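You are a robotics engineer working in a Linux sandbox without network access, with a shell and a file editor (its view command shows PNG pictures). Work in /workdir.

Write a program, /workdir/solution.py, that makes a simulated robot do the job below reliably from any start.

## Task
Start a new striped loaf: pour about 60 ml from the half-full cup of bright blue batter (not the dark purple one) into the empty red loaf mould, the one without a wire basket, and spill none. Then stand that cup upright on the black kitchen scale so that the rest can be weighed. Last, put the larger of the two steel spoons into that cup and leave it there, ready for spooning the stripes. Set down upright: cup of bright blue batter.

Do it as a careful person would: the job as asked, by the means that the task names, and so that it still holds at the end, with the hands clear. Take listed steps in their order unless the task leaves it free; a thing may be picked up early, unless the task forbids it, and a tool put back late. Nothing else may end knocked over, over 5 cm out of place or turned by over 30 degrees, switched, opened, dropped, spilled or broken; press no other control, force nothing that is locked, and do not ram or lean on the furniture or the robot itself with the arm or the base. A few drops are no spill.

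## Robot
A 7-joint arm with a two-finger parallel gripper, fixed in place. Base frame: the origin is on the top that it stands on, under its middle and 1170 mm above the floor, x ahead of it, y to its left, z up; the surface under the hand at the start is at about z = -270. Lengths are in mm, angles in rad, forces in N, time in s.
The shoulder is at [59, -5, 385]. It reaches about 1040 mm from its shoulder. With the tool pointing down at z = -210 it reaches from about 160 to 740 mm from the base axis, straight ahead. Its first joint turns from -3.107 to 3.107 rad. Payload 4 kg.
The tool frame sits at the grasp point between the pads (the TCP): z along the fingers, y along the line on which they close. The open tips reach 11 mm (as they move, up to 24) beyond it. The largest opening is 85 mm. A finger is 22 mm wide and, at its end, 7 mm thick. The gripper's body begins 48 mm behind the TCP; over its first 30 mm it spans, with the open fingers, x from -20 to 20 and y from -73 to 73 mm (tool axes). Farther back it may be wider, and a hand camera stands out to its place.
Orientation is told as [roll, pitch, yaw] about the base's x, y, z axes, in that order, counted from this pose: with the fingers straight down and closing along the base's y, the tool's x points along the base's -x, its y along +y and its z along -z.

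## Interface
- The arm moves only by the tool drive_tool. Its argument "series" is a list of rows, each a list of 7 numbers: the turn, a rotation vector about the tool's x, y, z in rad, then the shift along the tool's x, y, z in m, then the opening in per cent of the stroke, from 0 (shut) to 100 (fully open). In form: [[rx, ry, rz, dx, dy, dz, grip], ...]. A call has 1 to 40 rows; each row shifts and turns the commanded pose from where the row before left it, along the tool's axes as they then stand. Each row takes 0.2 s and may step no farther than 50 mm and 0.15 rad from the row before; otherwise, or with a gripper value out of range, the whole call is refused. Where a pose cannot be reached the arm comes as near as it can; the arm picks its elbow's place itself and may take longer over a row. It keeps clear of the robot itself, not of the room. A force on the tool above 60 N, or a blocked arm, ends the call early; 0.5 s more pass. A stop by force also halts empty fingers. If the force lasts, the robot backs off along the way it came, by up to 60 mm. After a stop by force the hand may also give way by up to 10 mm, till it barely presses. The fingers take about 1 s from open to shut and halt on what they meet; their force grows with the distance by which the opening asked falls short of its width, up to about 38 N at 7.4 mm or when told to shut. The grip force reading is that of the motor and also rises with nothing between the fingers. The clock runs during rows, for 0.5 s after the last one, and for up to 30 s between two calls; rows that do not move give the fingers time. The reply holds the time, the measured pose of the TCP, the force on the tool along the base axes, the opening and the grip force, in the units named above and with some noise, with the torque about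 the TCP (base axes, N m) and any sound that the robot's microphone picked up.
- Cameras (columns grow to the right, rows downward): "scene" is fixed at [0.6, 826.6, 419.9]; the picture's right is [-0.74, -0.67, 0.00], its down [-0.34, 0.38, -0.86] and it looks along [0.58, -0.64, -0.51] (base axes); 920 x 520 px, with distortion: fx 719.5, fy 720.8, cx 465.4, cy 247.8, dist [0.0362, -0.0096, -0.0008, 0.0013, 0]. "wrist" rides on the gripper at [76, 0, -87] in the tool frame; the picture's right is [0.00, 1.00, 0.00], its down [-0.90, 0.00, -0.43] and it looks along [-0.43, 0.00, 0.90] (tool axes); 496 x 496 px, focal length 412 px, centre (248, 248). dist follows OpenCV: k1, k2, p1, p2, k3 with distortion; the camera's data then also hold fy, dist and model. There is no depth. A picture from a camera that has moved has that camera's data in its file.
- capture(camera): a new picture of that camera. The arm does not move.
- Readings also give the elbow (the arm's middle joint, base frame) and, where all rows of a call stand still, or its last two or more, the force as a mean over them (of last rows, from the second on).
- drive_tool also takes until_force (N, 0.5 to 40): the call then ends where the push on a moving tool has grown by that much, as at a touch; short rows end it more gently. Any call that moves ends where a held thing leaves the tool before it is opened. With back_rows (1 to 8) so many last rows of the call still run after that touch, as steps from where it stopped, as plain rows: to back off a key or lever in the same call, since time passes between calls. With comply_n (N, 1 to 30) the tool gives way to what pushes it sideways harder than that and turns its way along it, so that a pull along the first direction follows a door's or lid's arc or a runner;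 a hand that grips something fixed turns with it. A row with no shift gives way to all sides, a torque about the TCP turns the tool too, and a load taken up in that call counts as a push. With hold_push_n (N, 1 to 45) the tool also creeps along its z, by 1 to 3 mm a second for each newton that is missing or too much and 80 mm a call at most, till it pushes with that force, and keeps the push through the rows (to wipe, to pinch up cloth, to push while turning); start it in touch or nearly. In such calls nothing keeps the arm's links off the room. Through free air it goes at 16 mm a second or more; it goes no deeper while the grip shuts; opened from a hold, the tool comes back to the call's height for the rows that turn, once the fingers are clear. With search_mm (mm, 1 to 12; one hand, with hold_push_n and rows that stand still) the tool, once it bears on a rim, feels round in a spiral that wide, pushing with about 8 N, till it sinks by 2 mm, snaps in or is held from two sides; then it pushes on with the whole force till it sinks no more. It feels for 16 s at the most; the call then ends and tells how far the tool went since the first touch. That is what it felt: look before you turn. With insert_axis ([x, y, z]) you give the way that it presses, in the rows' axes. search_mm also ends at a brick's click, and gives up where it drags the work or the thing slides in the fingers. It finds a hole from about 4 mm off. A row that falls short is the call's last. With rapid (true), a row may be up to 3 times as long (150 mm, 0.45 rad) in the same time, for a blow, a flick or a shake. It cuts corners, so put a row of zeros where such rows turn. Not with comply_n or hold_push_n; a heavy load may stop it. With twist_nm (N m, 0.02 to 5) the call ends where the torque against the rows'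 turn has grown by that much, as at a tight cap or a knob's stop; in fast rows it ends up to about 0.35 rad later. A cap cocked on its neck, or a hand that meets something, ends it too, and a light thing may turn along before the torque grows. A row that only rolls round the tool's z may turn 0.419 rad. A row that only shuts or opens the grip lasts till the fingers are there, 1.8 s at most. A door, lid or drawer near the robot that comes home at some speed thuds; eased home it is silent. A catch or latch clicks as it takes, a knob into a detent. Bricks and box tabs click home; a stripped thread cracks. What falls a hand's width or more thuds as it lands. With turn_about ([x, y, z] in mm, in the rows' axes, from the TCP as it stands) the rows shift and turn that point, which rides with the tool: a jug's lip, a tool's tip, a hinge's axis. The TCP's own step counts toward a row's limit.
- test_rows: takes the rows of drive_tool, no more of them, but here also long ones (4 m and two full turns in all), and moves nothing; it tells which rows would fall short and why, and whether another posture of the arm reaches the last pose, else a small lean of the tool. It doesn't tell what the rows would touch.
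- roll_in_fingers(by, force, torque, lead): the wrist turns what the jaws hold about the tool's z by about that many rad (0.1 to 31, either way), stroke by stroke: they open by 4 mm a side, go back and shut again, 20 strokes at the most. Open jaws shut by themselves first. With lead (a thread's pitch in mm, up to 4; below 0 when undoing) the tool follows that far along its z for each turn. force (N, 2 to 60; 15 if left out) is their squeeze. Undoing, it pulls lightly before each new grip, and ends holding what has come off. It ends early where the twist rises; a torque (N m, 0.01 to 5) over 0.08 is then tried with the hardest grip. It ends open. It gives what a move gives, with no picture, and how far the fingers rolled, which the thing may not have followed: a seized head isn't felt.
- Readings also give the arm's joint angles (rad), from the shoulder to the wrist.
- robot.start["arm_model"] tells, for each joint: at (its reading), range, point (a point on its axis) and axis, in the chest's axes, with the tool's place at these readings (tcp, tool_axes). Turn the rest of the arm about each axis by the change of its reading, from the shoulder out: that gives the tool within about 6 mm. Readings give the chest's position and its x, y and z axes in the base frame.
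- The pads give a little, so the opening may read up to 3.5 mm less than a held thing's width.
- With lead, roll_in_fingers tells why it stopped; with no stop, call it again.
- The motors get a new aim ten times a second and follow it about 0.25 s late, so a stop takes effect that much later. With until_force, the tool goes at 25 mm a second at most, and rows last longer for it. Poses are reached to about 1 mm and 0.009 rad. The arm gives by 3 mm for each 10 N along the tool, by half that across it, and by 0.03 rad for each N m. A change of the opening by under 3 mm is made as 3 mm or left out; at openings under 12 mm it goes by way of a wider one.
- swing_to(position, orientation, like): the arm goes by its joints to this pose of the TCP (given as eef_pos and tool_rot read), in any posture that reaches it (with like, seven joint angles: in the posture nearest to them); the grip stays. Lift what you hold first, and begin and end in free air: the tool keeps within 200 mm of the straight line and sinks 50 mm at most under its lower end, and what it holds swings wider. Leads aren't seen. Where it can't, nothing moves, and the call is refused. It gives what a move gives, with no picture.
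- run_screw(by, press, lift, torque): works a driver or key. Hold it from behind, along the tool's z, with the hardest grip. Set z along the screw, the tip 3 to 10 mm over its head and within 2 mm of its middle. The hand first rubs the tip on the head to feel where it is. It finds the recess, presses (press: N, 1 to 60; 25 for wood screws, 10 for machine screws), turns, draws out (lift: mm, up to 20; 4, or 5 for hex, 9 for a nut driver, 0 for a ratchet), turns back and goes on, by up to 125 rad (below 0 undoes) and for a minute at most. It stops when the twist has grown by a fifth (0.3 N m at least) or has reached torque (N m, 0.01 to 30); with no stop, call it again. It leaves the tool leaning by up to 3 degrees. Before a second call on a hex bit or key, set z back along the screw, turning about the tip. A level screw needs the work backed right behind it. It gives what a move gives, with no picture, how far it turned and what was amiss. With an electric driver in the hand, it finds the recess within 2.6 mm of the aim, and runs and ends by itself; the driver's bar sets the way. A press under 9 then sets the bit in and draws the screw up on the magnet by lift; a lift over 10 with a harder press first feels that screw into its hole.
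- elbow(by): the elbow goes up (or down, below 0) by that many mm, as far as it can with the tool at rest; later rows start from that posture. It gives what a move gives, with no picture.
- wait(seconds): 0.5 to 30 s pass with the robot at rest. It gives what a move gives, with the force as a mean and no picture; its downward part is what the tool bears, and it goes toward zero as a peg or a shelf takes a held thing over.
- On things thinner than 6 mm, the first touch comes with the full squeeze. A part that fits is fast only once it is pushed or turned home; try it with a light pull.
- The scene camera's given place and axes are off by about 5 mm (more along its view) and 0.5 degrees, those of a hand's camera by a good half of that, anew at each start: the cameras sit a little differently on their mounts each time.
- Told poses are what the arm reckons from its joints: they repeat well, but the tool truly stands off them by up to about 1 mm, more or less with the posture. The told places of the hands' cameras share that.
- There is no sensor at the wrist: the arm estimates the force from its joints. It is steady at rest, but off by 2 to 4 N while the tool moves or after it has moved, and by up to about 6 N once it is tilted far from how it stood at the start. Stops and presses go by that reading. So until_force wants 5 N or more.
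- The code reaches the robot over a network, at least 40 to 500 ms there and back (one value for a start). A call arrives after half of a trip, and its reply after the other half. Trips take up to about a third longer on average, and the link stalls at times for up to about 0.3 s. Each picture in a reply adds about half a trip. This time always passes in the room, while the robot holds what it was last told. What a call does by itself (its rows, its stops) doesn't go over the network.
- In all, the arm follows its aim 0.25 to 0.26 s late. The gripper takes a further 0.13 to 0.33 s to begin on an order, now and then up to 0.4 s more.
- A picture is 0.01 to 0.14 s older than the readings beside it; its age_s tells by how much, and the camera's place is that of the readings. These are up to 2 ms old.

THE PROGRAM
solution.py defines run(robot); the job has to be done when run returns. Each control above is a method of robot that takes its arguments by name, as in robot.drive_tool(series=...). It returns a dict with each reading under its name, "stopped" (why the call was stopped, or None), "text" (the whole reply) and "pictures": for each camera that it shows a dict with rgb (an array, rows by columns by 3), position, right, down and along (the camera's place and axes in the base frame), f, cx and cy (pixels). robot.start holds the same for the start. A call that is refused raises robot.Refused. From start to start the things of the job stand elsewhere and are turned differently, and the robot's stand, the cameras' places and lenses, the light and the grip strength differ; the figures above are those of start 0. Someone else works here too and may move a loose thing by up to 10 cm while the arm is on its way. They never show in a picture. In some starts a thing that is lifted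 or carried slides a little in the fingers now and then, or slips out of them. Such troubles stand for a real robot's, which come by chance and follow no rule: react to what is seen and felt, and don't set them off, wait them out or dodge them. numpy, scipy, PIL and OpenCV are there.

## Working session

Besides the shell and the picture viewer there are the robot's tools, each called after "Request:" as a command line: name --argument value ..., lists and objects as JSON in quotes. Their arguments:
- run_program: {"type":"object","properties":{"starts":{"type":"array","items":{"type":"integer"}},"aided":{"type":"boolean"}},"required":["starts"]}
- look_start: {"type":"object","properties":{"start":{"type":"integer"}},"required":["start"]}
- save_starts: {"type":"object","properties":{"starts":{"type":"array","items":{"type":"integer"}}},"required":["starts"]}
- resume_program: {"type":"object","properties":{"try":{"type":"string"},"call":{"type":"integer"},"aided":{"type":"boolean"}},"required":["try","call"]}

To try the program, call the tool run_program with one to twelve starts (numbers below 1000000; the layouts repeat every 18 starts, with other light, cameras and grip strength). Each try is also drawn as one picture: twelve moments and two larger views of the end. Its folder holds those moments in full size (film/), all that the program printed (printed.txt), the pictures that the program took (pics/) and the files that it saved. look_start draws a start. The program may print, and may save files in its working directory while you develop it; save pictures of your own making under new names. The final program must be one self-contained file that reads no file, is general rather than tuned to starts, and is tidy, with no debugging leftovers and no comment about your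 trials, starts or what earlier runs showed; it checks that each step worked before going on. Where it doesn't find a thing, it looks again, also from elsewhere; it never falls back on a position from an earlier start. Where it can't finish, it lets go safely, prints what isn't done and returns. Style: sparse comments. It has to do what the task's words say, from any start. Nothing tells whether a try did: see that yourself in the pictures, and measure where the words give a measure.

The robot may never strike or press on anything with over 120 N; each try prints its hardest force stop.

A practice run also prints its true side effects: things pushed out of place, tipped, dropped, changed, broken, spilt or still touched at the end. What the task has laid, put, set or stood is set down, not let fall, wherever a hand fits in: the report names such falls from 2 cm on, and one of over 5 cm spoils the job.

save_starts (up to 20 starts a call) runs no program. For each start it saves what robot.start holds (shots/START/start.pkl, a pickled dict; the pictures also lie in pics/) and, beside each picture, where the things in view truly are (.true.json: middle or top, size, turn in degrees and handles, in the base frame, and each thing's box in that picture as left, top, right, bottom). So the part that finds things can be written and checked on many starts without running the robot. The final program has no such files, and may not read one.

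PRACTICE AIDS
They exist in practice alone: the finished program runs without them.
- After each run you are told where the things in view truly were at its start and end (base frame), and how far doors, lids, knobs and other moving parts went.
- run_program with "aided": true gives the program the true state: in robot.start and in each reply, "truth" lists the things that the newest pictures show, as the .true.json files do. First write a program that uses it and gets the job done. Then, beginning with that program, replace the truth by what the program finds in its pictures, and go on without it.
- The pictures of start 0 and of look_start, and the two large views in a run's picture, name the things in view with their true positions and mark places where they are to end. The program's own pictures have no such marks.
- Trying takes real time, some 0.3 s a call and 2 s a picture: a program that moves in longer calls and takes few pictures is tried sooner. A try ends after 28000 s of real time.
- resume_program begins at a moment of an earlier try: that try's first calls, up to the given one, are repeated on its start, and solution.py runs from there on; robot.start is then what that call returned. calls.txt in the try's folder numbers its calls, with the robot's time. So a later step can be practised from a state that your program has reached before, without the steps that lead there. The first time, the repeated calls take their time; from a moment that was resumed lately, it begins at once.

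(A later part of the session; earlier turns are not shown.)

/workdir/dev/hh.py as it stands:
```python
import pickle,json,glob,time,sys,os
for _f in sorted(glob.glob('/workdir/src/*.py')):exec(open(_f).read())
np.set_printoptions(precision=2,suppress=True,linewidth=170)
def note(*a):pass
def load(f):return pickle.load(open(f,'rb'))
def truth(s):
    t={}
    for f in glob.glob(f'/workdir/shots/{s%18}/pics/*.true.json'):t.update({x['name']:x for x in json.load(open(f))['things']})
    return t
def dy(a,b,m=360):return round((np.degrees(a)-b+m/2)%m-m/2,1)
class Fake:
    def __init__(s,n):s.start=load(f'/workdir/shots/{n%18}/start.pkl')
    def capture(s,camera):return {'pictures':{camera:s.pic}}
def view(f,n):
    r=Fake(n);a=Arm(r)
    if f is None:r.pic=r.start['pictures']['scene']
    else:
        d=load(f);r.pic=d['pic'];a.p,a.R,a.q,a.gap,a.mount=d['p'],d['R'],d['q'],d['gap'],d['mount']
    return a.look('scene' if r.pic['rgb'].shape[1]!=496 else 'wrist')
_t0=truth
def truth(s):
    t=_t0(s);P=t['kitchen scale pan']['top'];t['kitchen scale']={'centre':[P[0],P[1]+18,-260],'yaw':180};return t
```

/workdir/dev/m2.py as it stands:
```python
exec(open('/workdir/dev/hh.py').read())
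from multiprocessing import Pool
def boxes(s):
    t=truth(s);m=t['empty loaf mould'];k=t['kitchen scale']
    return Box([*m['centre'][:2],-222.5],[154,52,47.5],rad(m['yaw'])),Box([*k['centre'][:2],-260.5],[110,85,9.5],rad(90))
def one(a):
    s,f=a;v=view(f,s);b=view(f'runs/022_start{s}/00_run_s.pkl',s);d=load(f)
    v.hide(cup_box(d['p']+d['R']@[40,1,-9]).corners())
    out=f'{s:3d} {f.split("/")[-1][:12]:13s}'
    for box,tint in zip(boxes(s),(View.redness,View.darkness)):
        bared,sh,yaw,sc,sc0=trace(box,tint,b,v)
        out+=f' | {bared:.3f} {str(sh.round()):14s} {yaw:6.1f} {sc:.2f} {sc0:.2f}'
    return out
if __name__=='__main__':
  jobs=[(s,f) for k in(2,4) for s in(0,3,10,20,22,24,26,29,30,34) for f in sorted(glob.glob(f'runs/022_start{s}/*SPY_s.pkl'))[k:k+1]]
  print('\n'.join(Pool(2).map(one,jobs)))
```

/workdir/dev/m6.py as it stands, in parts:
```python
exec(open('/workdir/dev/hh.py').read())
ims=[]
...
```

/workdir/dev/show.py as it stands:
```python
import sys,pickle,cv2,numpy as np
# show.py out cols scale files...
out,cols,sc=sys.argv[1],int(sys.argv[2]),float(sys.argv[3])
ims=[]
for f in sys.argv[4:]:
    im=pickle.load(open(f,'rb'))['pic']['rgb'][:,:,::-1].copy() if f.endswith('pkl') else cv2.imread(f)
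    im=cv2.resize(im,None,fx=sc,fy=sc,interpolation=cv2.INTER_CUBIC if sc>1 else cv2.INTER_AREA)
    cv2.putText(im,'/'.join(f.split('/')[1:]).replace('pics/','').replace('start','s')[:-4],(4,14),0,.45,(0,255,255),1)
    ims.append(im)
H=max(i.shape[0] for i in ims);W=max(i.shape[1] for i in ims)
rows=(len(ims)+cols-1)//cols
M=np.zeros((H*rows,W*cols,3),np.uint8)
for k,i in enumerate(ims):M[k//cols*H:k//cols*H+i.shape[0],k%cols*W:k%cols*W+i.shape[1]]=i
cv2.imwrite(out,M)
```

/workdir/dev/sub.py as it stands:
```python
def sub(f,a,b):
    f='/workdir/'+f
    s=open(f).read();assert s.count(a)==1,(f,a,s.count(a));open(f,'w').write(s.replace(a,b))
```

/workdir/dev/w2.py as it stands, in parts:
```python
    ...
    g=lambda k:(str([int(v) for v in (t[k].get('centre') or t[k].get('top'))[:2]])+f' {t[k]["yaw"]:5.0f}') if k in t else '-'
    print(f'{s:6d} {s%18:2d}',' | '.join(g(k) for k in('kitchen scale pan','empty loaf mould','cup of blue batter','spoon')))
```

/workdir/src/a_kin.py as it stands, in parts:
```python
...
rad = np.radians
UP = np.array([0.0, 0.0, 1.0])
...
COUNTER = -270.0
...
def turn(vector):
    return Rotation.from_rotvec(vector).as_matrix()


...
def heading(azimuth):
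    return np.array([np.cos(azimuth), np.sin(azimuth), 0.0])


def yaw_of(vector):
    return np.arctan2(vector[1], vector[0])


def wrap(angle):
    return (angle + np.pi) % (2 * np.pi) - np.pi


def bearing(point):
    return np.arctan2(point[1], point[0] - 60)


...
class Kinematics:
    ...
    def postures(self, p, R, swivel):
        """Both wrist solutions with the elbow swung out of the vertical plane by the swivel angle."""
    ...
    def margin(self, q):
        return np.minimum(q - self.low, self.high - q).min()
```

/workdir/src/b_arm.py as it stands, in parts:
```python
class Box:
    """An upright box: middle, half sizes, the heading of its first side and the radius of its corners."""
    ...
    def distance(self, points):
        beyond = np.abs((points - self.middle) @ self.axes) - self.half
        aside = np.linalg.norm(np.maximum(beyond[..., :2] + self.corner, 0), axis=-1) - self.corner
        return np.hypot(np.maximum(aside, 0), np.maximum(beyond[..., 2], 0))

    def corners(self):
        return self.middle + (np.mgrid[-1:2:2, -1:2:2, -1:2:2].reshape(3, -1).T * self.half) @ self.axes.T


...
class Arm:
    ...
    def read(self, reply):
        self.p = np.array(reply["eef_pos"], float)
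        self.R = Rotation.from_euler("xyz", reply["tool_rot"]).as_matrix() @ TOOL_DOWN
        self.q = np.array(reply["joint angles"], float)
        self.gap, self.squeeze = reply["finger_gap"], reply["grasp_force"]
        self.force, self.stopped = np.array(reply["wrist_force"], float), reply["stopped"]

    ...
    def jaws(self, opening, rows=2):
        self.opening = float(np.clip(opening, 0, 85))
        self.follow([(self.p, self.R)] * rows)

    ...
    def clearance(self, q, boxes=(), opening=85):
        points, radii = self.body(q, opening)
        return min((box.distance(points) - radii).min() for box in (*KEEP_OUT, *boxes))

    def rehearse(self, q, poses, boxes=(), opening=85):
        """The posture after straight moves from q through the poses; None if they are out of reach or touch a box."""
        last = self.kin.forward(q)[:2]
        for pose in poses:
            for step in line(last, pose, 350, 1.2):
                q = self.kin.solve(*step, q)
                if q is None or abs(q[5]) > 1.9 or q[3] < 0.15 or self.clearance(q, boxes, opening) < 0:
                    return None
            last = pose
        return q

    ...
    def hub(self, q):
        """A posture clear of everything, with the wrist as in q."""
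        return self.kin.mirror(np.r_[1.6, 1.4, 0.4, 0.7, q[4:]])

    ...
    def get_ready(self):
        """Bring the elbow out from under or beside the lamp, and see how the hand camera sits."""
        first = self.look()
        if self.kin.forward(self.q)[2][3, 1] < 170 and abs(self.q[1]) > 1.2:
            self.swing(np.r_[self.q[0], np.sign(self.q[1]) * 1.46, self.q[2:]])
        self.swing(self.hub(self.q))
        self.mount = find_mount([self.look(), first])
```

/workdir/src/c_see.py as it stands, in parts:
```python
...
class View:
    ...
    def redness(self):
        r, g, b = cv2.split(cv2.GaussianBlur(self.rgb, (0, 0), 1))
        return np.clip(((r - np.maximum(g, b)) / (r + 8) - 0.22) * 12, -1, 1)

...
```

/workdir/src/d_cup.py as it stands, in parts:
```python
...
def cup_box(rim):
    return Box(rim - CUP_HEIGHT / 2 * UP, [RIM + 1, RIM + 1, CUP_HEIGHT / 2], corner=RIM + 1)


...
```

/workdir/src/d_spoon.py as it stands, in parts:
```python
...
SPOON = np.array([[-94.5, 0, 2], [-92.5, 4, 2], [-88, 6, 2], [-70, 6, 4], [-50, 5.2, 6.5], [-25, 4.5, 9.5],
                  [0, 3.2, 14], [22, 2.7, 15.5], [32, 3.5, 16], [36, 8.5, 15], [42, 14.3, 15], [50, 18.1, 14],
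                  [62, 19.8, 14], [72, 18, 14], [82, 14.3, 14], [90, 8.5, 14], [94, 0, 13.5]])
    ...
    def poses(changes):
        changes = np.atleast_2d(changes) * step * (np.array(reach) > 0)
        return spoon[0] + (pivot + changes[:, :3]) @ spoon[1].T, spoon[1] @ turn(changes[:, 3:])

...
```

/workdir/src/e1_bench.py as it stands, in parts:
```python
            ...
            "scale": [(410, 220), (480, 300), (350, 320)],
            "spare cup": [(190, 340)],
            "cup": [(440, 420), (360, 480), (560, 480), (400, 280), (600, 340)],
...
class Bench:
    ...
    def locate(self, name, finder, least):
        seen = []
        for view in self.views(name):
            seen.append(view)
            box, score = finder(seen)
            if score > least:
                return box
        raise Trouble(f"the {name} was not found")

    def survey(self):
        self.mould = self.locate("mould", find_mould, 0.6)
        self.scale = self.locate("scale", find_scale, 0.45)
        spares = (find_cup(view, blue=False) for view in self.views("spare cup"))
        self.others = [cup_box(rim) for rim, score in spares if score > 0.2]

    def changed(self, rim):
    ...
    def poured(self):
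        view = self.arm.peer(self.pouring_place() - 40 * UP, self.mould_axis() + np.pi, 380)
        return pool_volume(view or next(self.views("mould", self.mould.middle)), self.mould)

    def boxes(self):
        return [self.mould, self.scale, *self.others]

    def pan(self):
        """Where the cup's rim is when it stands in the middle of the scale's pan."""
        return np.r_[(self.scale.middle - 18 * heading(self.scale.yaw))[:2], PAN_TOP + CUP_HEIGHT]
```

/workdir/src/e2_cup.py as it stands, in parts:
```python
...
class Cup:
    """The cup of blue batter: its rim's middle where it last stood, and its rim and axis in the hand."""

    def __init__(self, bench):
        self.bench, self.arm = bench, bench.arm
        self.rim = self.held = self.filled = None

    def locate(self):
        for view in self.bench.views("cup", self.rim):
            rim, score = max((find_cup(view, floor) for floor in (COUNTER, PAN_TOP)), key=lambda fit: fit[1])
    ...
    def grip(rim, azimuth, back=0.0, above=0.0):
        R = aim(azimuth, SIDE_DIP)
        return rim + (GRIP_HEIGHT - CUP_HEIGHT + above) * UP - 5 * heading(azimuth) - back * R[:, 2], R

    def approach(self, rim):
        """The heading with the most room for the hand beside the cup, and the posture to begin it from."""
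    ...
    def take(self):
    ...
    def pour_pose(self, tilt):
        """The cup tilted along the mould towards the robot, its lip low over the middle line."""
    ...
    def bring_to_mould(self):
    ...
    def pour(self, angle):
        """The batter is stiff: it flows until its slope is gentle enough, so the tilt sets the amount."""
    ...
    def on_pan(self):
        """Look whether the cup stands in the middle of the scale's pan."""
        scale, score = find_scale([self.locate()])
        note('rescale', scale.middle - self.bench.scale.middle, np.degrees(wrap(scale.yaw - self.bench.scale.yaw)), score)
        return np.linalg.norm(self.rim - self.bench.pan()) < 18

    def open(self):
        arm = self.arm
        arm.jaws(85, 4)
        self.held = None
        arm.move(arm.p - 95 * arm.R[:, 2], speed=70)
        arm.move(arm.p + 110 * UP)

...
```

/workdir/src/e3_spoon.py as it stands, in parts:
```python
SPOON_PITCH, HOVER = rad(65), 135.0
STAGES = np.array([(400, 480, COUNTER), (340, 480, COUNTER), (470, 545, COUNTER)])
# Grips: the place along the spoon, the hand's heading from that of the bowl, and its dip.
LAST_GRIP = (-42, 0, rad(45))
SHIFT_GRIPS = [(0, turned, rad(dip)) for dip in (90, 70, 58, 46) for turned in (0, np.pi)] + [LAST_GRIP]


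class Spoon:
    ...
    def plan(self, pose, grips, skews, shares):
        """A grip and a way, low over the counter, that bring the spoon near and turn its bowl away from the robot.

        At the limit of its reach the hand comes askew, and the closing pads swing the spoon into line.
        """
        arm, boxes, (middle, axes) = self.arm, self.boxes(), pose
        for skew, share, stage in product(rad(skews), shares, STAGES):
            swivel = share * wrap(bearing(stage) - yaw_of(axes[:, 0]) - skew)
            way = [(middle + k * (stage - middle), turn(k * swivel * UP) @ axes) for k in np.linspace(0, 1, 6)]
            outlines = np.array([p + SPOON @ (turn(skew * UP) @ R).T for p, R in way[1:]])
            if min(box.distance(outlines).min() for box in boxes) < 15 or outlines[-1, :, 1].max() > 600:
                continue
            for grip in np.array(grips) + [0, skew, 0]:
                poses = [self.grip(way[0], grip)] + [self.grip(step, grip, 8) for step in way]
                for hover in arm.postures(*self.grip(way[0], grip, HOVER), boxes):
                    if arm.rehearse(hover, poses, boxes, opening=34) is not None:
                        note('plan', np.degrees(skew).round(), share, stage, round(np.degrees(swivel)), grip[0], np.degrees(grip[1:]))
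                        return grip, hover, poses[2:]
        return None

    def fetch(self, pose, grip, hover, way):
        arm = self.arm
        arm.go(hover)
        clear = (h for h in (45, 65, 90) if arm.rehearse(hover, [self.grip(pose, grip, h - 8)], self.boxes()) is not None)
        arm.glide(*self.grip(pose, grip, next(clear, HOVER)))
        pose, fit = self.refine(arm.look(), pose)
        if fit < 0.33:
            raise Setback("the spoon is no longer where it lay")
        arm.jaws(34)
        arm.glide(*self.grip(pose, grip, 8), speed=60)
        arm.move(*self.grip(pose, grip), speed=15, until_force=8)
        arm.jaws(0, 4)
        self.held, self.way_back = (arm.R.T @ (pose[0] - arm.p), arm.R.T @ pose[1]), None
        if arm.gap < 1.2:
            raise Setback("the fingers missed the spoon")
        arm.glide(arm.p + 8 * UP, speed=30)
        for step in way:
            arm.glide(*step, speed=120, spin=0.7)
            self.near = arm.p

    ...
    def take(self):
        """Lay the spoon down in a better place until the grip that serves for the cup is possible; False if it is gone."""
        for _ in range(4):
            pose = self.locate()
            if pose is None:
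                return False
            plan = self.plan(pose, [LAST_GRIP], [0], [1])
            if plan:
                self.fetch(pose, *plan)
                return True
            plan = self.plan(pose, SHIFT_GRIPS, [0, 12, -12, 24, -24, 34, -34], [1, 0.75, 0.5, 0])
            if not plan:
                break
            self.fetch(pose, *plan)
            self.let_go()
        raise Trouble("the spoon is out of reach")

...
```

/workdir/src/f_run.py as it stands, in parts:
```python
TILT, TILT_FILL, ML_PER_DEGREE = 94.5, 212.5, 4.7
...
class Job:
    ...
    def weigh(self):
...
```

```bash
cd /workdir && python3 - <<'E'
exec(open('dev/sub.py').read())
sub('src/c_see.py',"np.clip(((r - np.maximum(g, b)) / (r + 8) - 0.22) * 12, -1, 1)","np.clip((np.minimum(r - g, 2 * (r - b)) / (r + 8) - 0.14) * 16, -1, 1)")
sub('src/e1_bench.py',"if score > least:","if score > least and len(seen) > 1:")
E
python3 dev/show.py /tmp/m.png 4 0.9 runs/022_start{10,22,3,0,30,29,34,26}/*work.survey_w.pkl
```

```text
(no output)
```

View /tmp/m.png

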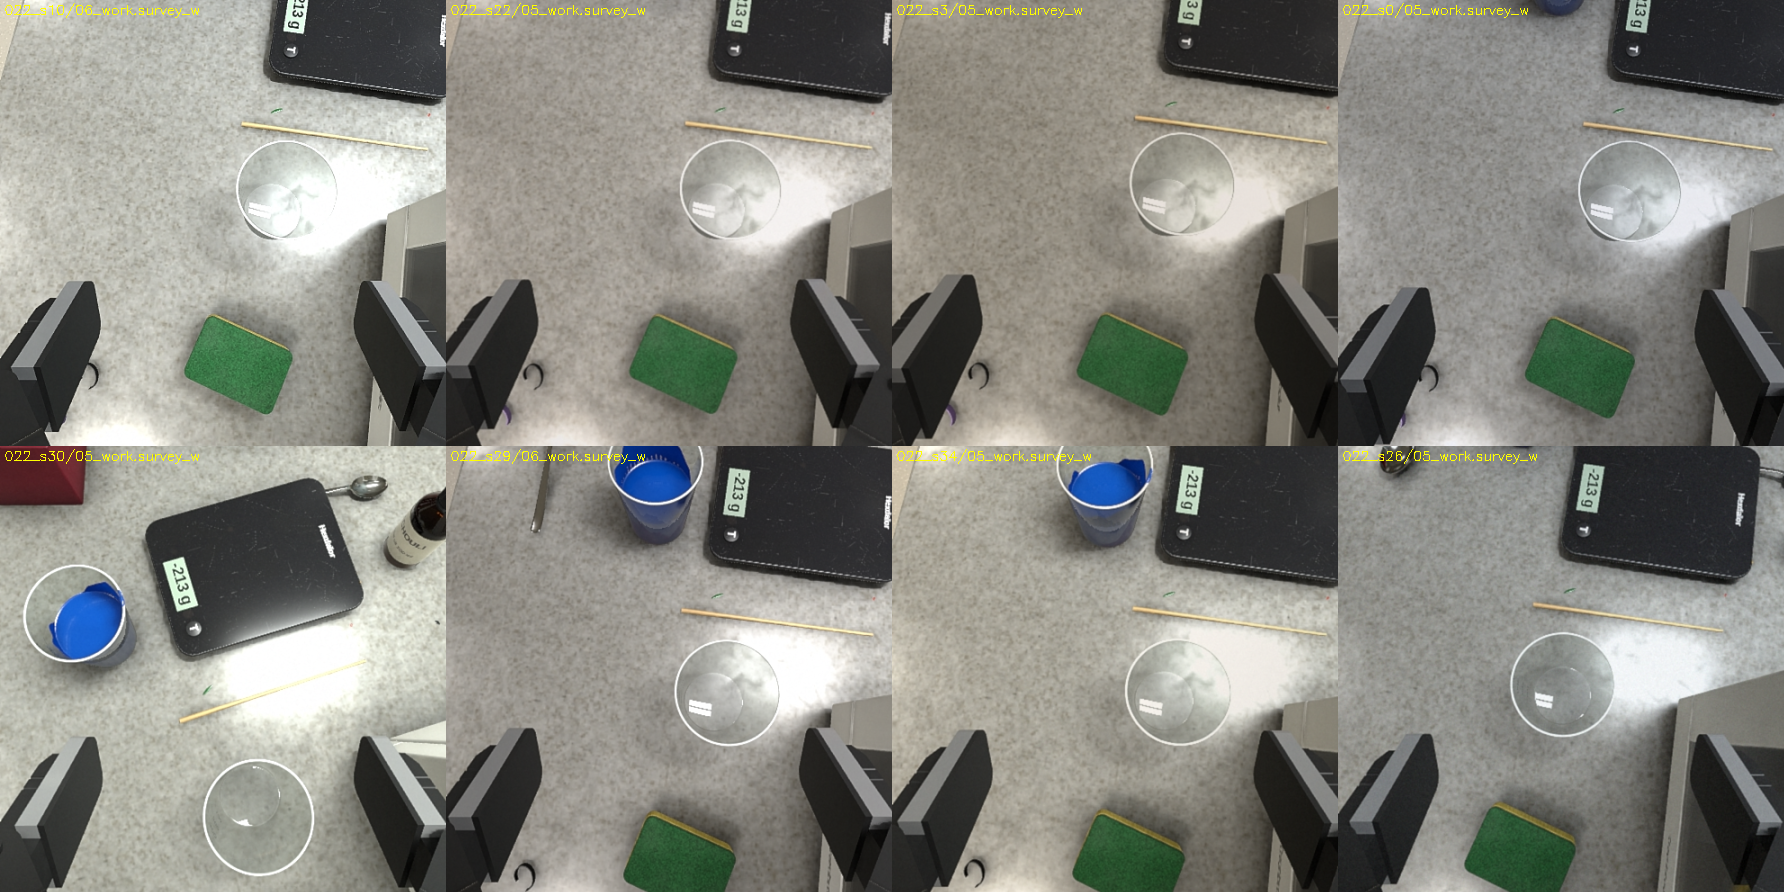

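```bash
cd /workdir && python3 - <<'E'
exec(open('dev/sub.py').read())
f='src/e1_bench.py'
sub(f,'"spare cup": [(190, 340)]','"spare cup": [(260, 320), (190, 340), (220, 420)]')
sub(f,'''        self.others = [cup_box(rim) for rim, score in spares if score > 0.2]
''','''        self.others = next(([cup_box(rim)] for rim, score in spares if score > 0.15), [])
''')
f='src/e2_cup.py'
sub(f,'''        note('rescale', scale.middle - self.bench.scale.middle, np.degrees(wrap(scale.yaw - self.bench.scale.yaw)), score)
''','''        if score > 0.45 and np.linalg.norm(scale.middle - self.bench.scale.middle) > 12:
            self.bench.scale = scale
''')
E
cat > dev/k16.py <<'E'
# random layouts: plan everything offline
exec(open('/workdir/dev/hh.py').read())
from multiprocessing import Pool
PL=[]
def note(*a):PL.append(a)
def layout(n):
    rng=np.random.default_rng(n);s=n%18;r=Fake(s);r.pic=r.start['pictures']['scene'];j=Job(r);t=truth(s);b=j.bench
    o=np.array(t['kitchen scale pan']['top'][:2])-[420,182]
    b.scale=Box([420+o[0],200+o[1],-260.5],[110,85,9.5],np.pi/2);b.others=[cup_box(np.array([175+o[0],280+o[1],-171]))]
    basket=Box([752+o[0],135+o[1],-213],[185,59,57],rad(11))
    m=t['empty loaf mould'];sp=t['spoon'];c=t['cup of blue batter']['centre']
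    mould=Box([*m['centre'][:2],-222.5],[154,52,47.5],rad(m['yaw']));rim=np.r_[c[:2],-171.];spoon=np.r_[sp['centre'][:2],COUNTER],turn(rad(sp['yaw'])*UP)
    edge=lambda B:np.vstack([np.linspace(B.corners()[a],B.corners()[c],20) for a,c in((0,2),(2,6),(6,4),(4,0))])+10*UP
    while n>=18:
        mould=Box([rng.uniform(670,760)+o[0],rng.uniform(290,400)+o[1],-222.5],[154,52,47.5],rad(rng.uniform(-20,20)))
        rim=np.r_[rng.uniform([365,365],[510,420])+o,-171.]
        spoon=np.r_[rng.uniform([390,430],[715,570])+o*[1,.4],COUNTER],turn(rng.uniform(0,6.28)*UP)
        pts=spoon[0]+SPOON@spoon[1].T
        if basket.distance(edge(mould)).min()>8 and b.scale.distance(edge(mould)).min()>15 and min(x.distance(rim-85*UP) for x in(mould,b.scale))>65 and min(x.distance(pts).min() for x in(mould,b.scale,cup_box(rim)))>30 and pts[:,1].max()<665+o[1]:break
    b.mould=mould;j.cup.rim=rim;j.sp=spoon
    j.arm.q=j.arm.hub(np.r_[0,0,0,0,-.9,-1.2,.2])
    return j
def sim_cup(j):
    C,a,b=j.cup,j.arm,j.bench;rim=C.rim
    az,hover=C.approach(rim);p,R=C.grip(rim,az);C.held=R.T@(rim-p),R.T@UP
    q=a.rehearse(hover,[C.grip(rim,az,100),(p,R)]);room=a.clearance(q,b.boxes())
    worst=9
    for t in (0,30,50,70,85,95,99):
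        qs=a.postures(*C.pour_pose(rad(t)),[b.mould])
        if not qs:return f'no pour posture {t}'
        worst=min(worst,max(a.kin.margin(x) for x in qs))
    az2=C.approach(b.pan())[0];C.rim=b.pan()
    return f'ok room {room:3.0f} pourmargin {worst:.2f}'
def sim(j,sp):
    S=j.spoon;a=j.arm
    for k in range(4):
        pl=S.plan(sp,[LAST_GRIP],[0],[1])
        if pl:
            q=a.rehearse(pl[1],[S.grip(sp,LAST_GRIP)]+pl[2]+[(pl[2][-1][0]+110*UP,pl[2][-1][1])],opening=34);a.q=q
            p,R=S.grip(sp,LAST_GRIP);S.held=R.T@(sp[0]-p),R.T@sp[1]
            az,hv=S.approach()
            return f'ok {k} az {np.degrees(az-bearing(j.cup.rim)):.0f}'
        pl=S.plan(sp,SHIFT_GRIPS,[0,12,-12,24,-24,34,-34],[1,.75,.5,0])
        if not pl:return 'OUT OF REACH'
        p,R=pl[2][-1];az=yaw_of(R[:,0]+R[:,2]*[1,1,0]);yw=az-np.pi*(pl[0][1]>2);sp=np.r_[(p+10*np.cos(pl[0][2])*heading(az)-pl[0][0]*heading(yw))[:2],COUNTER],turn(yw*UP);a.q=pl[1]
    return 'TOO MANY'
def one(n):
    j=layout(n);out=f'{n:3d} m{j.bench.mould.middle[:2].round()} {np.degrees(j.bench.mould.yaw):4.0f} c{j.cup.rim[:2].round()} s{j.sp[0][:2].round()} {np.degrees(yaw_of(j.sp[1][:,0])):4.0f}';t0=time.time();PL.clear()
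    for f in(lambda:sim_cup(j),lambda:sim(j,j.sp)):
        try:out+=' | '+f()
        except Trouble as e:out+=' | TROUBLE '+str(e);j.cup.rim=j.bench.pan()
    return out+f' skew {PL[0][1] if PL else None} {time.time()-t0:.0f}s'
if __name__=='__main__':
    for o in Pool(2).imap(one,range(int(sys.argv[1]),int(sys.argv[2]))):print(o,flush=True)
E
time python3 dev/k16.py 0 18
```

```text
  0 m[711. 326.]  172 c[441. 386.] s[688. 529.] -154 | ok room  32 pourmargin 0.50 | ok 2 az 115 skew 0.0 2s
  1 m[700. 420.]  180 c[450. 420.] s[460. 571.]  -88 | ok room  25 pourmargin 0.48 | ok 1 az 100 skew 0.0 2s
  2 m[746. 334.]  171 c[500. 370.] s[655. 520.]   16 | ok room  25 pourmargin 0.48 | ok 0 az 115 skew 0.0 0s
  3 m[719. 382.]  -13 c[500. 370.] s[631. 547.]   20 | ok room  25 pourmargin 0.48 | ok 1 az 115 skew -12.0 4s
  4 m[723. 317.]    8 c[481. 382.] s[589. 546.]  -13 | ok room  30 pourmargin 0.35 | ok 1 az 100 skew 24.0 5s
  5 m[750. 370.]  180 c[427. 384.] s[680. 528.] -177 | ok room  26 pourmargin 0.47 | ok 2 az 115 skew 24.0 4s
  6 m[750. 370.]  180 c[469. 373.] s[586. 508.]  160 | ok room  26 pourmargin 0.47 | ok 1 az 115 skew 24.0 4s
  7 m[688. 372.]   -5 c[371. 372.] s[454. 527.] -118 | ok room  26 pourmargin 0.50 | ok 1 az 115 skew 0.0 0s
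  8 m[700. 420.]  180 c[456. 434.] s[447. 564.]  169 | ok room  31 pourmargin 0.48 | ok 1 az 115 skew 0.0 2s
  9 m[750. 420.]  180 c[500. 435.] s[400. 564.]   99 | ok room  24 pourmargin 0.45 | ok 0 az 115 skew 0.0 0s
 10 m[733. 296.]   -1 c[500. 370.] s[592. 503.]   13 | ok room  25 pourmargin 0.50 | ok 0 az 115 skew 0.0 0s
 11 m[630. 331.]  171 c[332. 374.] s[387. 516.]   -1 | ok room  25 pourmargin 0.50 | ok 0 az 85 skew 0.0 0s
 12 m[723. 378.]  -17 c[387. 384.] s[541. 535.]   -2 | ok room  27 pourmargin 0.48 | ok 0 az 100 skew 0.0 1s
 13 m[747. 318.]   -8 c[452. 382.] s[497. 532.] -138 | ok room  30 pourmargin 0.36 | ok 1 az 115 skew 0.0 2s
 14 m[750. 370.]  180 c[396. 384.] s[513. 437.]   86 | ok room  30 pourmargin 0.47 | ok 0 az 115 skew 0.0 0s
 15 m[717. 359.]  178 c[500. 370.] s[530. 564.]  -23 | ok room  25 pourmargin 0.49 | ok 1 az 115 skew 24.0 3s
 16 m[684. 347.]   14 c[325. 376.] s[663. 512.] -161 | ok room  28 pourmargin 0.50 | ok 1 az 115 skew 0.0 2s
 17 m[684. 357.] -179 c[450. 370.] s[589. 466.]  -11 | ok room  25 pourmargin 0.37 | ok 0 az 55 skew 0.0 0s
real	0m18.067s
user	0m31.685s
sys	0m0.259s
```

```bash
cd /workdir && time python3 dev/k16.py 18 160 > /tmp/k16.txt; grep -c 'ok.*ok' /tmp/k16.txt; grep -v 'ok.*ok' /tmp/k16.txt
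```

```text
124
 26 m[670. 433.]   -7 c[446. 428.] s[638. 552.]  -25 | ok room  27 pourmargin 0.49 | OUT OF REACH skew None 3s
 32 m[684. 353.]   -5 c[412. 403.] s[706. 565.] -118 | ok room  29 pourmargin 0.50 | OUT OF REACH skew None 3s
 42 m[720. 297.]   13 c[457. 407.] s[505. 566.]  -39 | ok room  27 pourmargin 0.49 | OUT OF REACH skew None 9s
 46 m[710. 311.]   -1 c[384. 390.] s[701. 502.]  162 | ok room  29 pourmargin 0.50 | OUT OF REACH skew None 3s
 56 m[725. 369.]   -4 c[475. 411.] s[657. 555.]  145 | ok room  32 pourmargin 0.48 | OUT OF REACH skew None 1s
 61 m[654. 375.]    7 c[418. 389.] s[664. 570.]  -19 | ok room  31 pourmargin 0.50 | OUT OF REACH skew None 3s
 62 m[632. 439.]   -7 c[330. 452.] s[606. 567.]  168 | ok room  34 pourmargin 0.50 | OUT OF REACH skew None 1s
 70 m[691. 362.]   -9 c[322. 377.] s[542. 562.]  136 | ok room  28 pourmargin 0.50 | OUT OF REACH skew None 5s
 92 m[699. 293.]    0 c[423. 409.] s[712. 540.] -162 | ok room  38 pourmargin 0.50 | OUT OF REACH skew None 5s
 99 m[754. 382.]   11 c[371. 431.] s[618. 513.]  -40 | ok room  29 pourmargin 0.46 | OUT OF REACH skew None 3s
100 m[745. 356.]   -8 c[371. 419.] s[584. 541.]  -32 | ok room  42 pourmargin 0.48 | OUT OF REACH skew None 5s
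101 m[705. 330.]   11 c[401. 381.] s[640. 552.]  131 | ok room  30 pourmargin 0.49 | OUT OF REACH skew None 0s
104 m[745. 366.]  -11 c[383. 386.] s[635. 533.]  149 | ok room  26 pourmargin 0.47 | OUT OF REACH skew None 2s
121 m[727. 323.]   13 c[449. 398.] s[648. 492.]  139 | ok room  41 pourmargin 0.29 | OUT OF REACH skew None 3s
129 m[705. 316.]   16 c[494. 408.] s[648. 557.]  129 | ok room  36 pourmargin 0.49 | OUT OF REACH skew None 0s
136 m[724. 318.]   10 c[407. 393.] s[632. 509.]  148 | ok room  37 pourmargin 0.49 | OUT OF REACH skew None 3s
152 m[640. 369.]  -18 c[393. 445.] s[596. 578.]  134 | ok room  36 pourmargin 0.50 | OUT OF REACH skew None 0s
158 m[757. 376.]    4 c[451. 406.] s[710. 479.]   -4 | ok room  42 pourmargin 0.46 | OUT OF REACH skew None 4s
real	2m1.685s
user	3m49.537s
sys	0m1.165s
```

```bash
cd /workdir && sed -i 's/\[0,12,-12,24,-24,34,-34\]/[0,12,-12,24,-24,34,-34,45,-45,56,-56]/' dev/k16.py && cat > dev/k17.py <<'E'
exec(open('/workdir/dev/k16.py').read().split("if __name__")[0])
if len(sys.argv)>1:exec(sys.argv[1])
for o in Pool(2).imap(one,[26,32,42,46,56,61,62,70,92,99,100,101,104,121,129,136,152,158]):print(o,flush=True)
E
python3 dev/k17.py; echo; python3 dev/k17.py "SHIFT_GRIPS+=[(u,t,rad(d)) for u,d in((0,36),(-42,36),(-42,46),(20,46),(20,36)) for t in (0,np.pi)]"
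```

```text
 26 m[670. 433.]   -7 c[446. 428.] s[638. 552.]  -25 | ok room  27 pourmargin 0.49 | OUT OF REACH skew None 3s
 32 m[684. 353.]   -5 c[412. 403.] s[706. 565.] -118 | ok room  29 pourmargin 0.50 | OUT OF REACH skew None 3s
 42 m[720. 297.]   13 c[457. 407.] s[505. 566.]  -39 | ok room  27 pourmargin 0.49 | ok 1 az 115 skew 45.0 8s
 46 m[710. 311.]   -1 c[384. 390.] s[701. 502.]  162 | ok room  29 pourmargin 0.50 | ok 2 az 115 skew 45.0 4s
 56 m[725. 369.]   -4 c[475. 411.] s[657. 555.]  145 | ok room  32 pourmargin 0.48 | OUT OF REACH skew None 3s
 61 m[654. 375.]    7 c[418. 389.] s[664. 570.]  -19 | ok room  31 pourmargin 0.50 | ok 1 az 115 skew 45.0 3s
 62 m[632. 439.]   -7 c[330. 452.] s[606. 567.]  168 | ok room  34 pourmargin 0.50 | OUT OF REACH skew None 0s
 70 m[691. 362.]   -9 c[322. 377.] s[542. 562.]  136 | ok room  28 pourmargin 0.50 | ok 1 az 115 skew -45.0 7s
 92 m[699. 293.]    0 c[423. 409.] s[712. 540.] -162 | ok room  38 pourmargin 0.50 | OUT OF REACH skew None 6s
 99 m[754. 382.]   11 c[371. 431.] s[618. 513.]  -40 | ok room  29 pourmargin 0.46 | ok 1 az 115 skew 45.0 3s
100 m[745. 356.]   -8 c[371. 419.] s[584. 541.]  -32 | ok room  42 pourmargin 0.48 | ok 1 az 115 skew 45.0 4s
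101 m[705. 330.]   11 c[401. 381.] s[640. 552.]  131 | ok room  30 pourmargin 0.49 | OUT OF REACH skew None 4s
104 m[745. 366.]  -11 c[383. 386.] s[635. 533.]  149 | ok room  26 pourmargin 0.47 | ok 2 az 115 skew 45.0 3s
121 m[727. 323.]   13 c[449. 398.] s[648. 492.]  139 | ok room  41 pourmargin 0.29 | ok 2 az 100 skew 45.0 4s
129 m[705. 316.]   16 c[494. 408.] s[648. 557.]  129 | ok room  36 pourmargin 0.49 | OUT OF REACH skew None 4s
136 m[724. 318.]   10 c[407. 393.] s[632. 509.]  148 | ok room  37 pourmargin 0.49 | ok 2 az 115 skew 45.0 5s
152 m[640. 369.]  -18 c[393. 445.] s[596. 578.]  134 | ok room  36 pourmargin 0.50 | OUT OF REACH skew None 1s
158 m[757. 376.]    4 c[451. 406.] s[710. 479.]   -4 | ok room  42 pourmargin 0.46 | OUT OF REACH skew None 6s

 26 m[670. 433.]   -7 c[446. 428.] s[638. 552.]  -25 | ok room  27 pourmargin 0.49 | OUT OF REACH skew None 7s
 32 m[684. 353.]   -5 c[412. 403.] s[706. 565.] -118 | ok room  29 pourmargin 0.50 | OUT OF REACH skew None 15s
 42 m[720. 297.]   13 c[457. 407.] s[505. 566.]  -39 | ok room  27 pourmargin 0.49 | ok 2 az 115 skew -34.0 17s
 46 m[710. 311.]   -1 c[384. 390.] s[701. 502.]  162 | ok room  29 pourmargin 0.50 | ok 2 az 115 skew 34.0 9s
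 56 m[725. 369.]   -4 c[475. 411.] s[657. 555.]  145 | ok room  32 pourmargin 0.48 | OUT OF REACH skew None 10s
 61 m[654. 375.]    7 c[418. 389.] s[664. 570.]  -19 | ok room  31 pourmargin 0.50 | ok 1 az 115 skew 45.0 8s
 62 m[632. 439.]   -7 c[330. 452.] s[606. 567.]  168 | ok room  34 pourmargin 0.50 | OUT OF REACH skew None 1s
 70 m[691. 362.]   -9 c[322. 377.] s[542. 562.]  136 | ok room  28 pourmargin 0.50 | ok 2 az 115 skew 45.0 13s
 92 m[699. 293.]    0 c[423. 409.] s[712. 540.] -162 | ok room  38 pourmargin 0.50 | ok 2 az 115 skew 12.0 6s
 99 m[754. 382.]   11 c[371. 431.] s[618. 513.]  -40 | ok room  29 pourmargin 0.46 | ok 1 az 115 skew 45.0 8s
100 m[745. 356.]   -8 c[371. 419.] s[584. 541.]  -32 | ok room  42 pourmargin 0.48 | ok 1 az 115 skew 45.0 10s
101 m[705. 330.]   11 c[401. 381.] s[640. 552.]  131 | ok room  30 pourmargin 0.49 | OUT OF REACH skew None 13s
104 m[745. 366.]  -11 c[383. 386.] s[635. 533.]  149 | ok room  26 pourmargin 0.47 | ok 2 az 115 skew 45.0 7s
121 m[727. 323.]   13 c[449. 398.] s[648. 492.]  139 | ok room  41 pourmargin 0.29 | ok 2 az 100 skew 45.0 9s
129 m[705. 316.]   16 c[494. 408.] s[648. 557.]  129 | ok room  36 pourmargin 0.49 | OUT OF REACH skew None 12s
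136 m[724. 318.]   10 c[407. 393.] s[632. 509.]  148 | ok room  37 pourmargin 0.49 | ok 2 az 115 skew 45.0 13s
152 m[640. 369.]  -18 c[393. 445.] s[596. 578.]  134 | ok room  36 pourmargin 0.50 | OUT OF REACH skew None 3s
158 m[757. 376.]    4 c[451. 406.] s[710. 479.]   -4 | ok room  42 pourmargin 0.46 | OUT OF REACH skew None 14s
```

```bash
cd /workdir && python3 - <<'E'
exec(open('dev/sub.py').read())
f='src/e3_spoon.py'
sub(f,"STAGES = np.array([(400, 480, COUNTER), (340, 480, COUNTER), (470, 545, COUNTER)])","STAGES = np.array([(400, 480, COUNTER), (340, 480, COUNTER), (470, 545, COUNTER), (370, 565, COUNTER)])")
sub(f,'''SHIFT_GRIPS = [(0, turned, rad(dip)) for dip in (90, 70, 58, 46) for turned in (0, np.pi)] + [LAST_GRIP]
''','''SHIFT_GRIPS = [(0, turned, rad(dip)) for dip in (90, 70, 58, 46, 38) for turned in (0, np.pi)] + [LAST_GRIP]
SKEWS = [0, 12, -12, 24, -24, 34, -34, 45, -45, 55, -55]
''')
sub(f,"[0, 12, -12, 24, -24, 34, -34], [1,","SKEWS, [1,")
sub(f,'''        for skew, share, stage in product(rad(skews), shares, STAGES):
''','''        front = max(600, (middle + SPOON @ axes.T)[:, 1].max() - 10)
        for skew, share, stage in product(rad(skews), shares, STAGES):
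            opening = 34 + 20 * abs(np.tan(skew))
''')
sub(f,"< 15 or outlines[-1, :, 1].max() > 600","< 12 or outlines[-1, :, 1].max() > front")
sub(f,"boxes, opening=34)","boxes, opening)")
sub(f,"return grip, hover, poses[2:]","return grip, opening, hover, poses[2:]")
sub(f,"def fetch(self, pose, grip, hover, way)","def fetch(self, pose, grip, opening, hover, way)")
sub(f,"arm.jaws(34)","arm.jaws(opening)")
s=open('dev/k16.py').read().replace('pl[2]','pl[3]').replace('pl[1]','pl[2]').replace('[0,12,-12,24,-24,34,-34,45,-45,56,-56]','SKEWS').replace('yw=az-np.pi*(pl[0][1]>2)','yw=az-np.pi*(pl[0][1]>2)');open('dev/k16.py','w').write(s)
E
python3 dev/k17.py; python3 dev/k16.py 0 18 | cut -c1-4,50-
```

```text
 26 m[670. 433.]   -7 c[446. 428.] s[638. 552.]  -25 | ok room  27 pourmargin 0.49 | OUT OF REACH skew None 4s
 32 m[684. 353.]   -5 c[412. 403.] s[706. 565.] -118 | ok room  29 pourmargin 0.50 | OUT OF REACH skew None 10s
 42 m[720. 297.]   13 c[457. 407.] s[505. 566.]  -39 | ok room  27 pourmargin 0.49 | ok 1 az 115 skew 45.0 12s
 46 m[710. 311.]   -1 c[384. 390.] s[701. 502.]  162 | ok room  29 pourmargin 0.50 | ok 2 az 115 skew 45.0 6s
 56 m[725. 369.]   -4 c[475. 411.] s[657. 555.]  145 | ok room  32 pourmargin 0.48 | OUT OF REACH skew None 5s
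 61 m[654. 375.]    7 c[418. 389.] s[664. 570.]  -19 | ok room  31 pourmargin 0.50 | ok 1 az 115 skew 45.0 4s
 62 m[632. 439.]   -7 c[330. 452.] s[606. 567.]  168 | ok room  34 pourmargin 0.50 | OUT OF REACH skew None 1s
 70 m[691. 362.]   -9 c[322. 377.] s[542. 562.]  136 | ok room  28 pourmargin 0.50 | ok 1 az 115 skew -45.0 9s
 92 m[699. 293.]    0 c[423. 409.] s[712. 540.] -162 | ok room  38 pourmargin 0.50 | OUT OF REACH skew None 9s
 99 m[754. 382.]   11 c[371. 431.] s[618. 513.]  -40 | ok room  29 pourmargin 0.46 | ok 1 az 115 skew 45.0 5s
100 m[745. 356.]   -8 c[371. 419.] s[584. 541.]  -32 | ok room  42 pourmargin 0.48 | ok 1 az 115 skew 45.0 6s
101 m[705. 330.]   11 c[401. 381.] s[640. 552.]  131 | ok room  30 pourmargin 0.49 | OUT OF REACH skew None 6s
104 m[745. 366.]  -11 c[383. 386.] s[635. 533.]  149 | ok room  26 pourmargin 0.47 | ok 2 az 115 skew 45.0 4s
121 m[727. 323.]   13 c[449. 398.] s[648. 492.]  139 | ok room  41 pourmargin 0.29 | ok 2 az 100 skew 45.0 5s
129 m[705. 316.]   16 c[494. 408.] s[648. 557.]  129 | ok room  36 pourmargin 0.49 | OUT OF REACH skew None 6s
136 m[724. 318.]   10 c[407. 393.] s[632. 509.]  148 | ok room  37 pourmargin 0.49 | ok 2 az 115 skew 45.0 7s
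152 m[640. 369.]  -18 c[393. 445.] s[596. 578.]  134 | ok room  36 pourmargin 0.50 | OUT OF REACH skew None 2s
158 m[757. 376.]    4 c[451. 406.] s[710. 479.]   -4 | ok room  42 pourmargin 0.46 | OUT OF REACH skew None 7s
  0 154 | ok room  32 pourmargin 0.50 | ok 2 az 115 skew 0.0 2s
  1 -88 | ok room  25 pourmargin 0.48 | ok 1 az 100 skew 0.0 3s
  2  16 | ok room  25 pourmargin 0.48 | ok 0 az 115 skew 0.0 0s
  3  20 | ok room  25 pourmargin 0.48 | ok 1 az 115 skew -12.0 4s
  4 -13 | ok room  30 pourmargin 0.35 | ok 1 az 100 skew 24.0 5s
  5 177 | ok room  26 pourmargin 0.47 | ok 2 az 115 skew 24.0 5s
  6 160 | ok room  26 pourmargin 0.47 | ok 1 az 115 skew 24.0 6s
  7 118 | ok room  26 pourmargin 0.50 | ok 1 az 115 skew 0.0 0s
  8 169 | ok room  31 pourmargin 0.48 | ok 1 az 115 skew 0.0 2s
  9  99 | ok room  24 pourmargin 0.45 | ok 0 az 115 skew 0.0 0s
 10  13 | ok room  25 pourmargin 0.50 | ok 0 az 115 skew 0.0 0s
 11  -1 | ok room  25 pourmargin 0.50 | ok 0 az 85 skew 0.0 0s
 12  -2 | ok room  27 pourmargin 0.48 | ok 0 az 100 skew 0.0 0s
 13 138 | ok room  30 pourmargin 0.36 | ok 1 az 115 skew 0.0 2s
 14  86 | ok room  30 pourmargin 0.47 | ok 0 az 115 skew 0.0 0s
 15 -23 | ok room  25 pourmargin 0.49 | ok 1 az 115 skew 24.0 3s
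 16 161 | ok room  28 pourmargin 0.50 | ok 1 az 115 skew 0.0 2s
 17 -11 | ok room  25 pourmargin 0.37 | ok 0 az 55 skew 0.0 0s
```

```bash
cd /workdir
cat > dev/e16.py <<'E'


def run(robot):
    j=Job(robot);b=j.bench;j.arm.get_ready();b.survey();j.cup.take()
    real=b.mould;ch=b.changed
    b.mould=Box([min(real.middle[0],700)-30,real.middle[1]+122,real.middle[2]],real.half,0.0)
    b.changed=lambda rim:False
    fake=b.mould
    j.cup.bring_to_mould()
    j.cup.pour(TILT + (TILT_FILL - j.cup.filled) / ML_PER_DEGREE)
    b.mould=real;b.changed=ch
    j.weigh()
    b.mould=fake
    print('V0',round(j.cup.filled,1),'pool',round(b.poured(),1))
E
cat build.sh; ./build.sh e16 && python3 -c "import solution"
```

```text
#!/bin/sh
cd /workdir && cat src/*.py dev/log.py dev/$1.py > solution.py
if [ -n "$2" ]; then echo "STATE='$(base64 -w0 $2)'" >> solution.py; fi
python3 -c "import ast;ast.parse(open('solution.py').read())"
```

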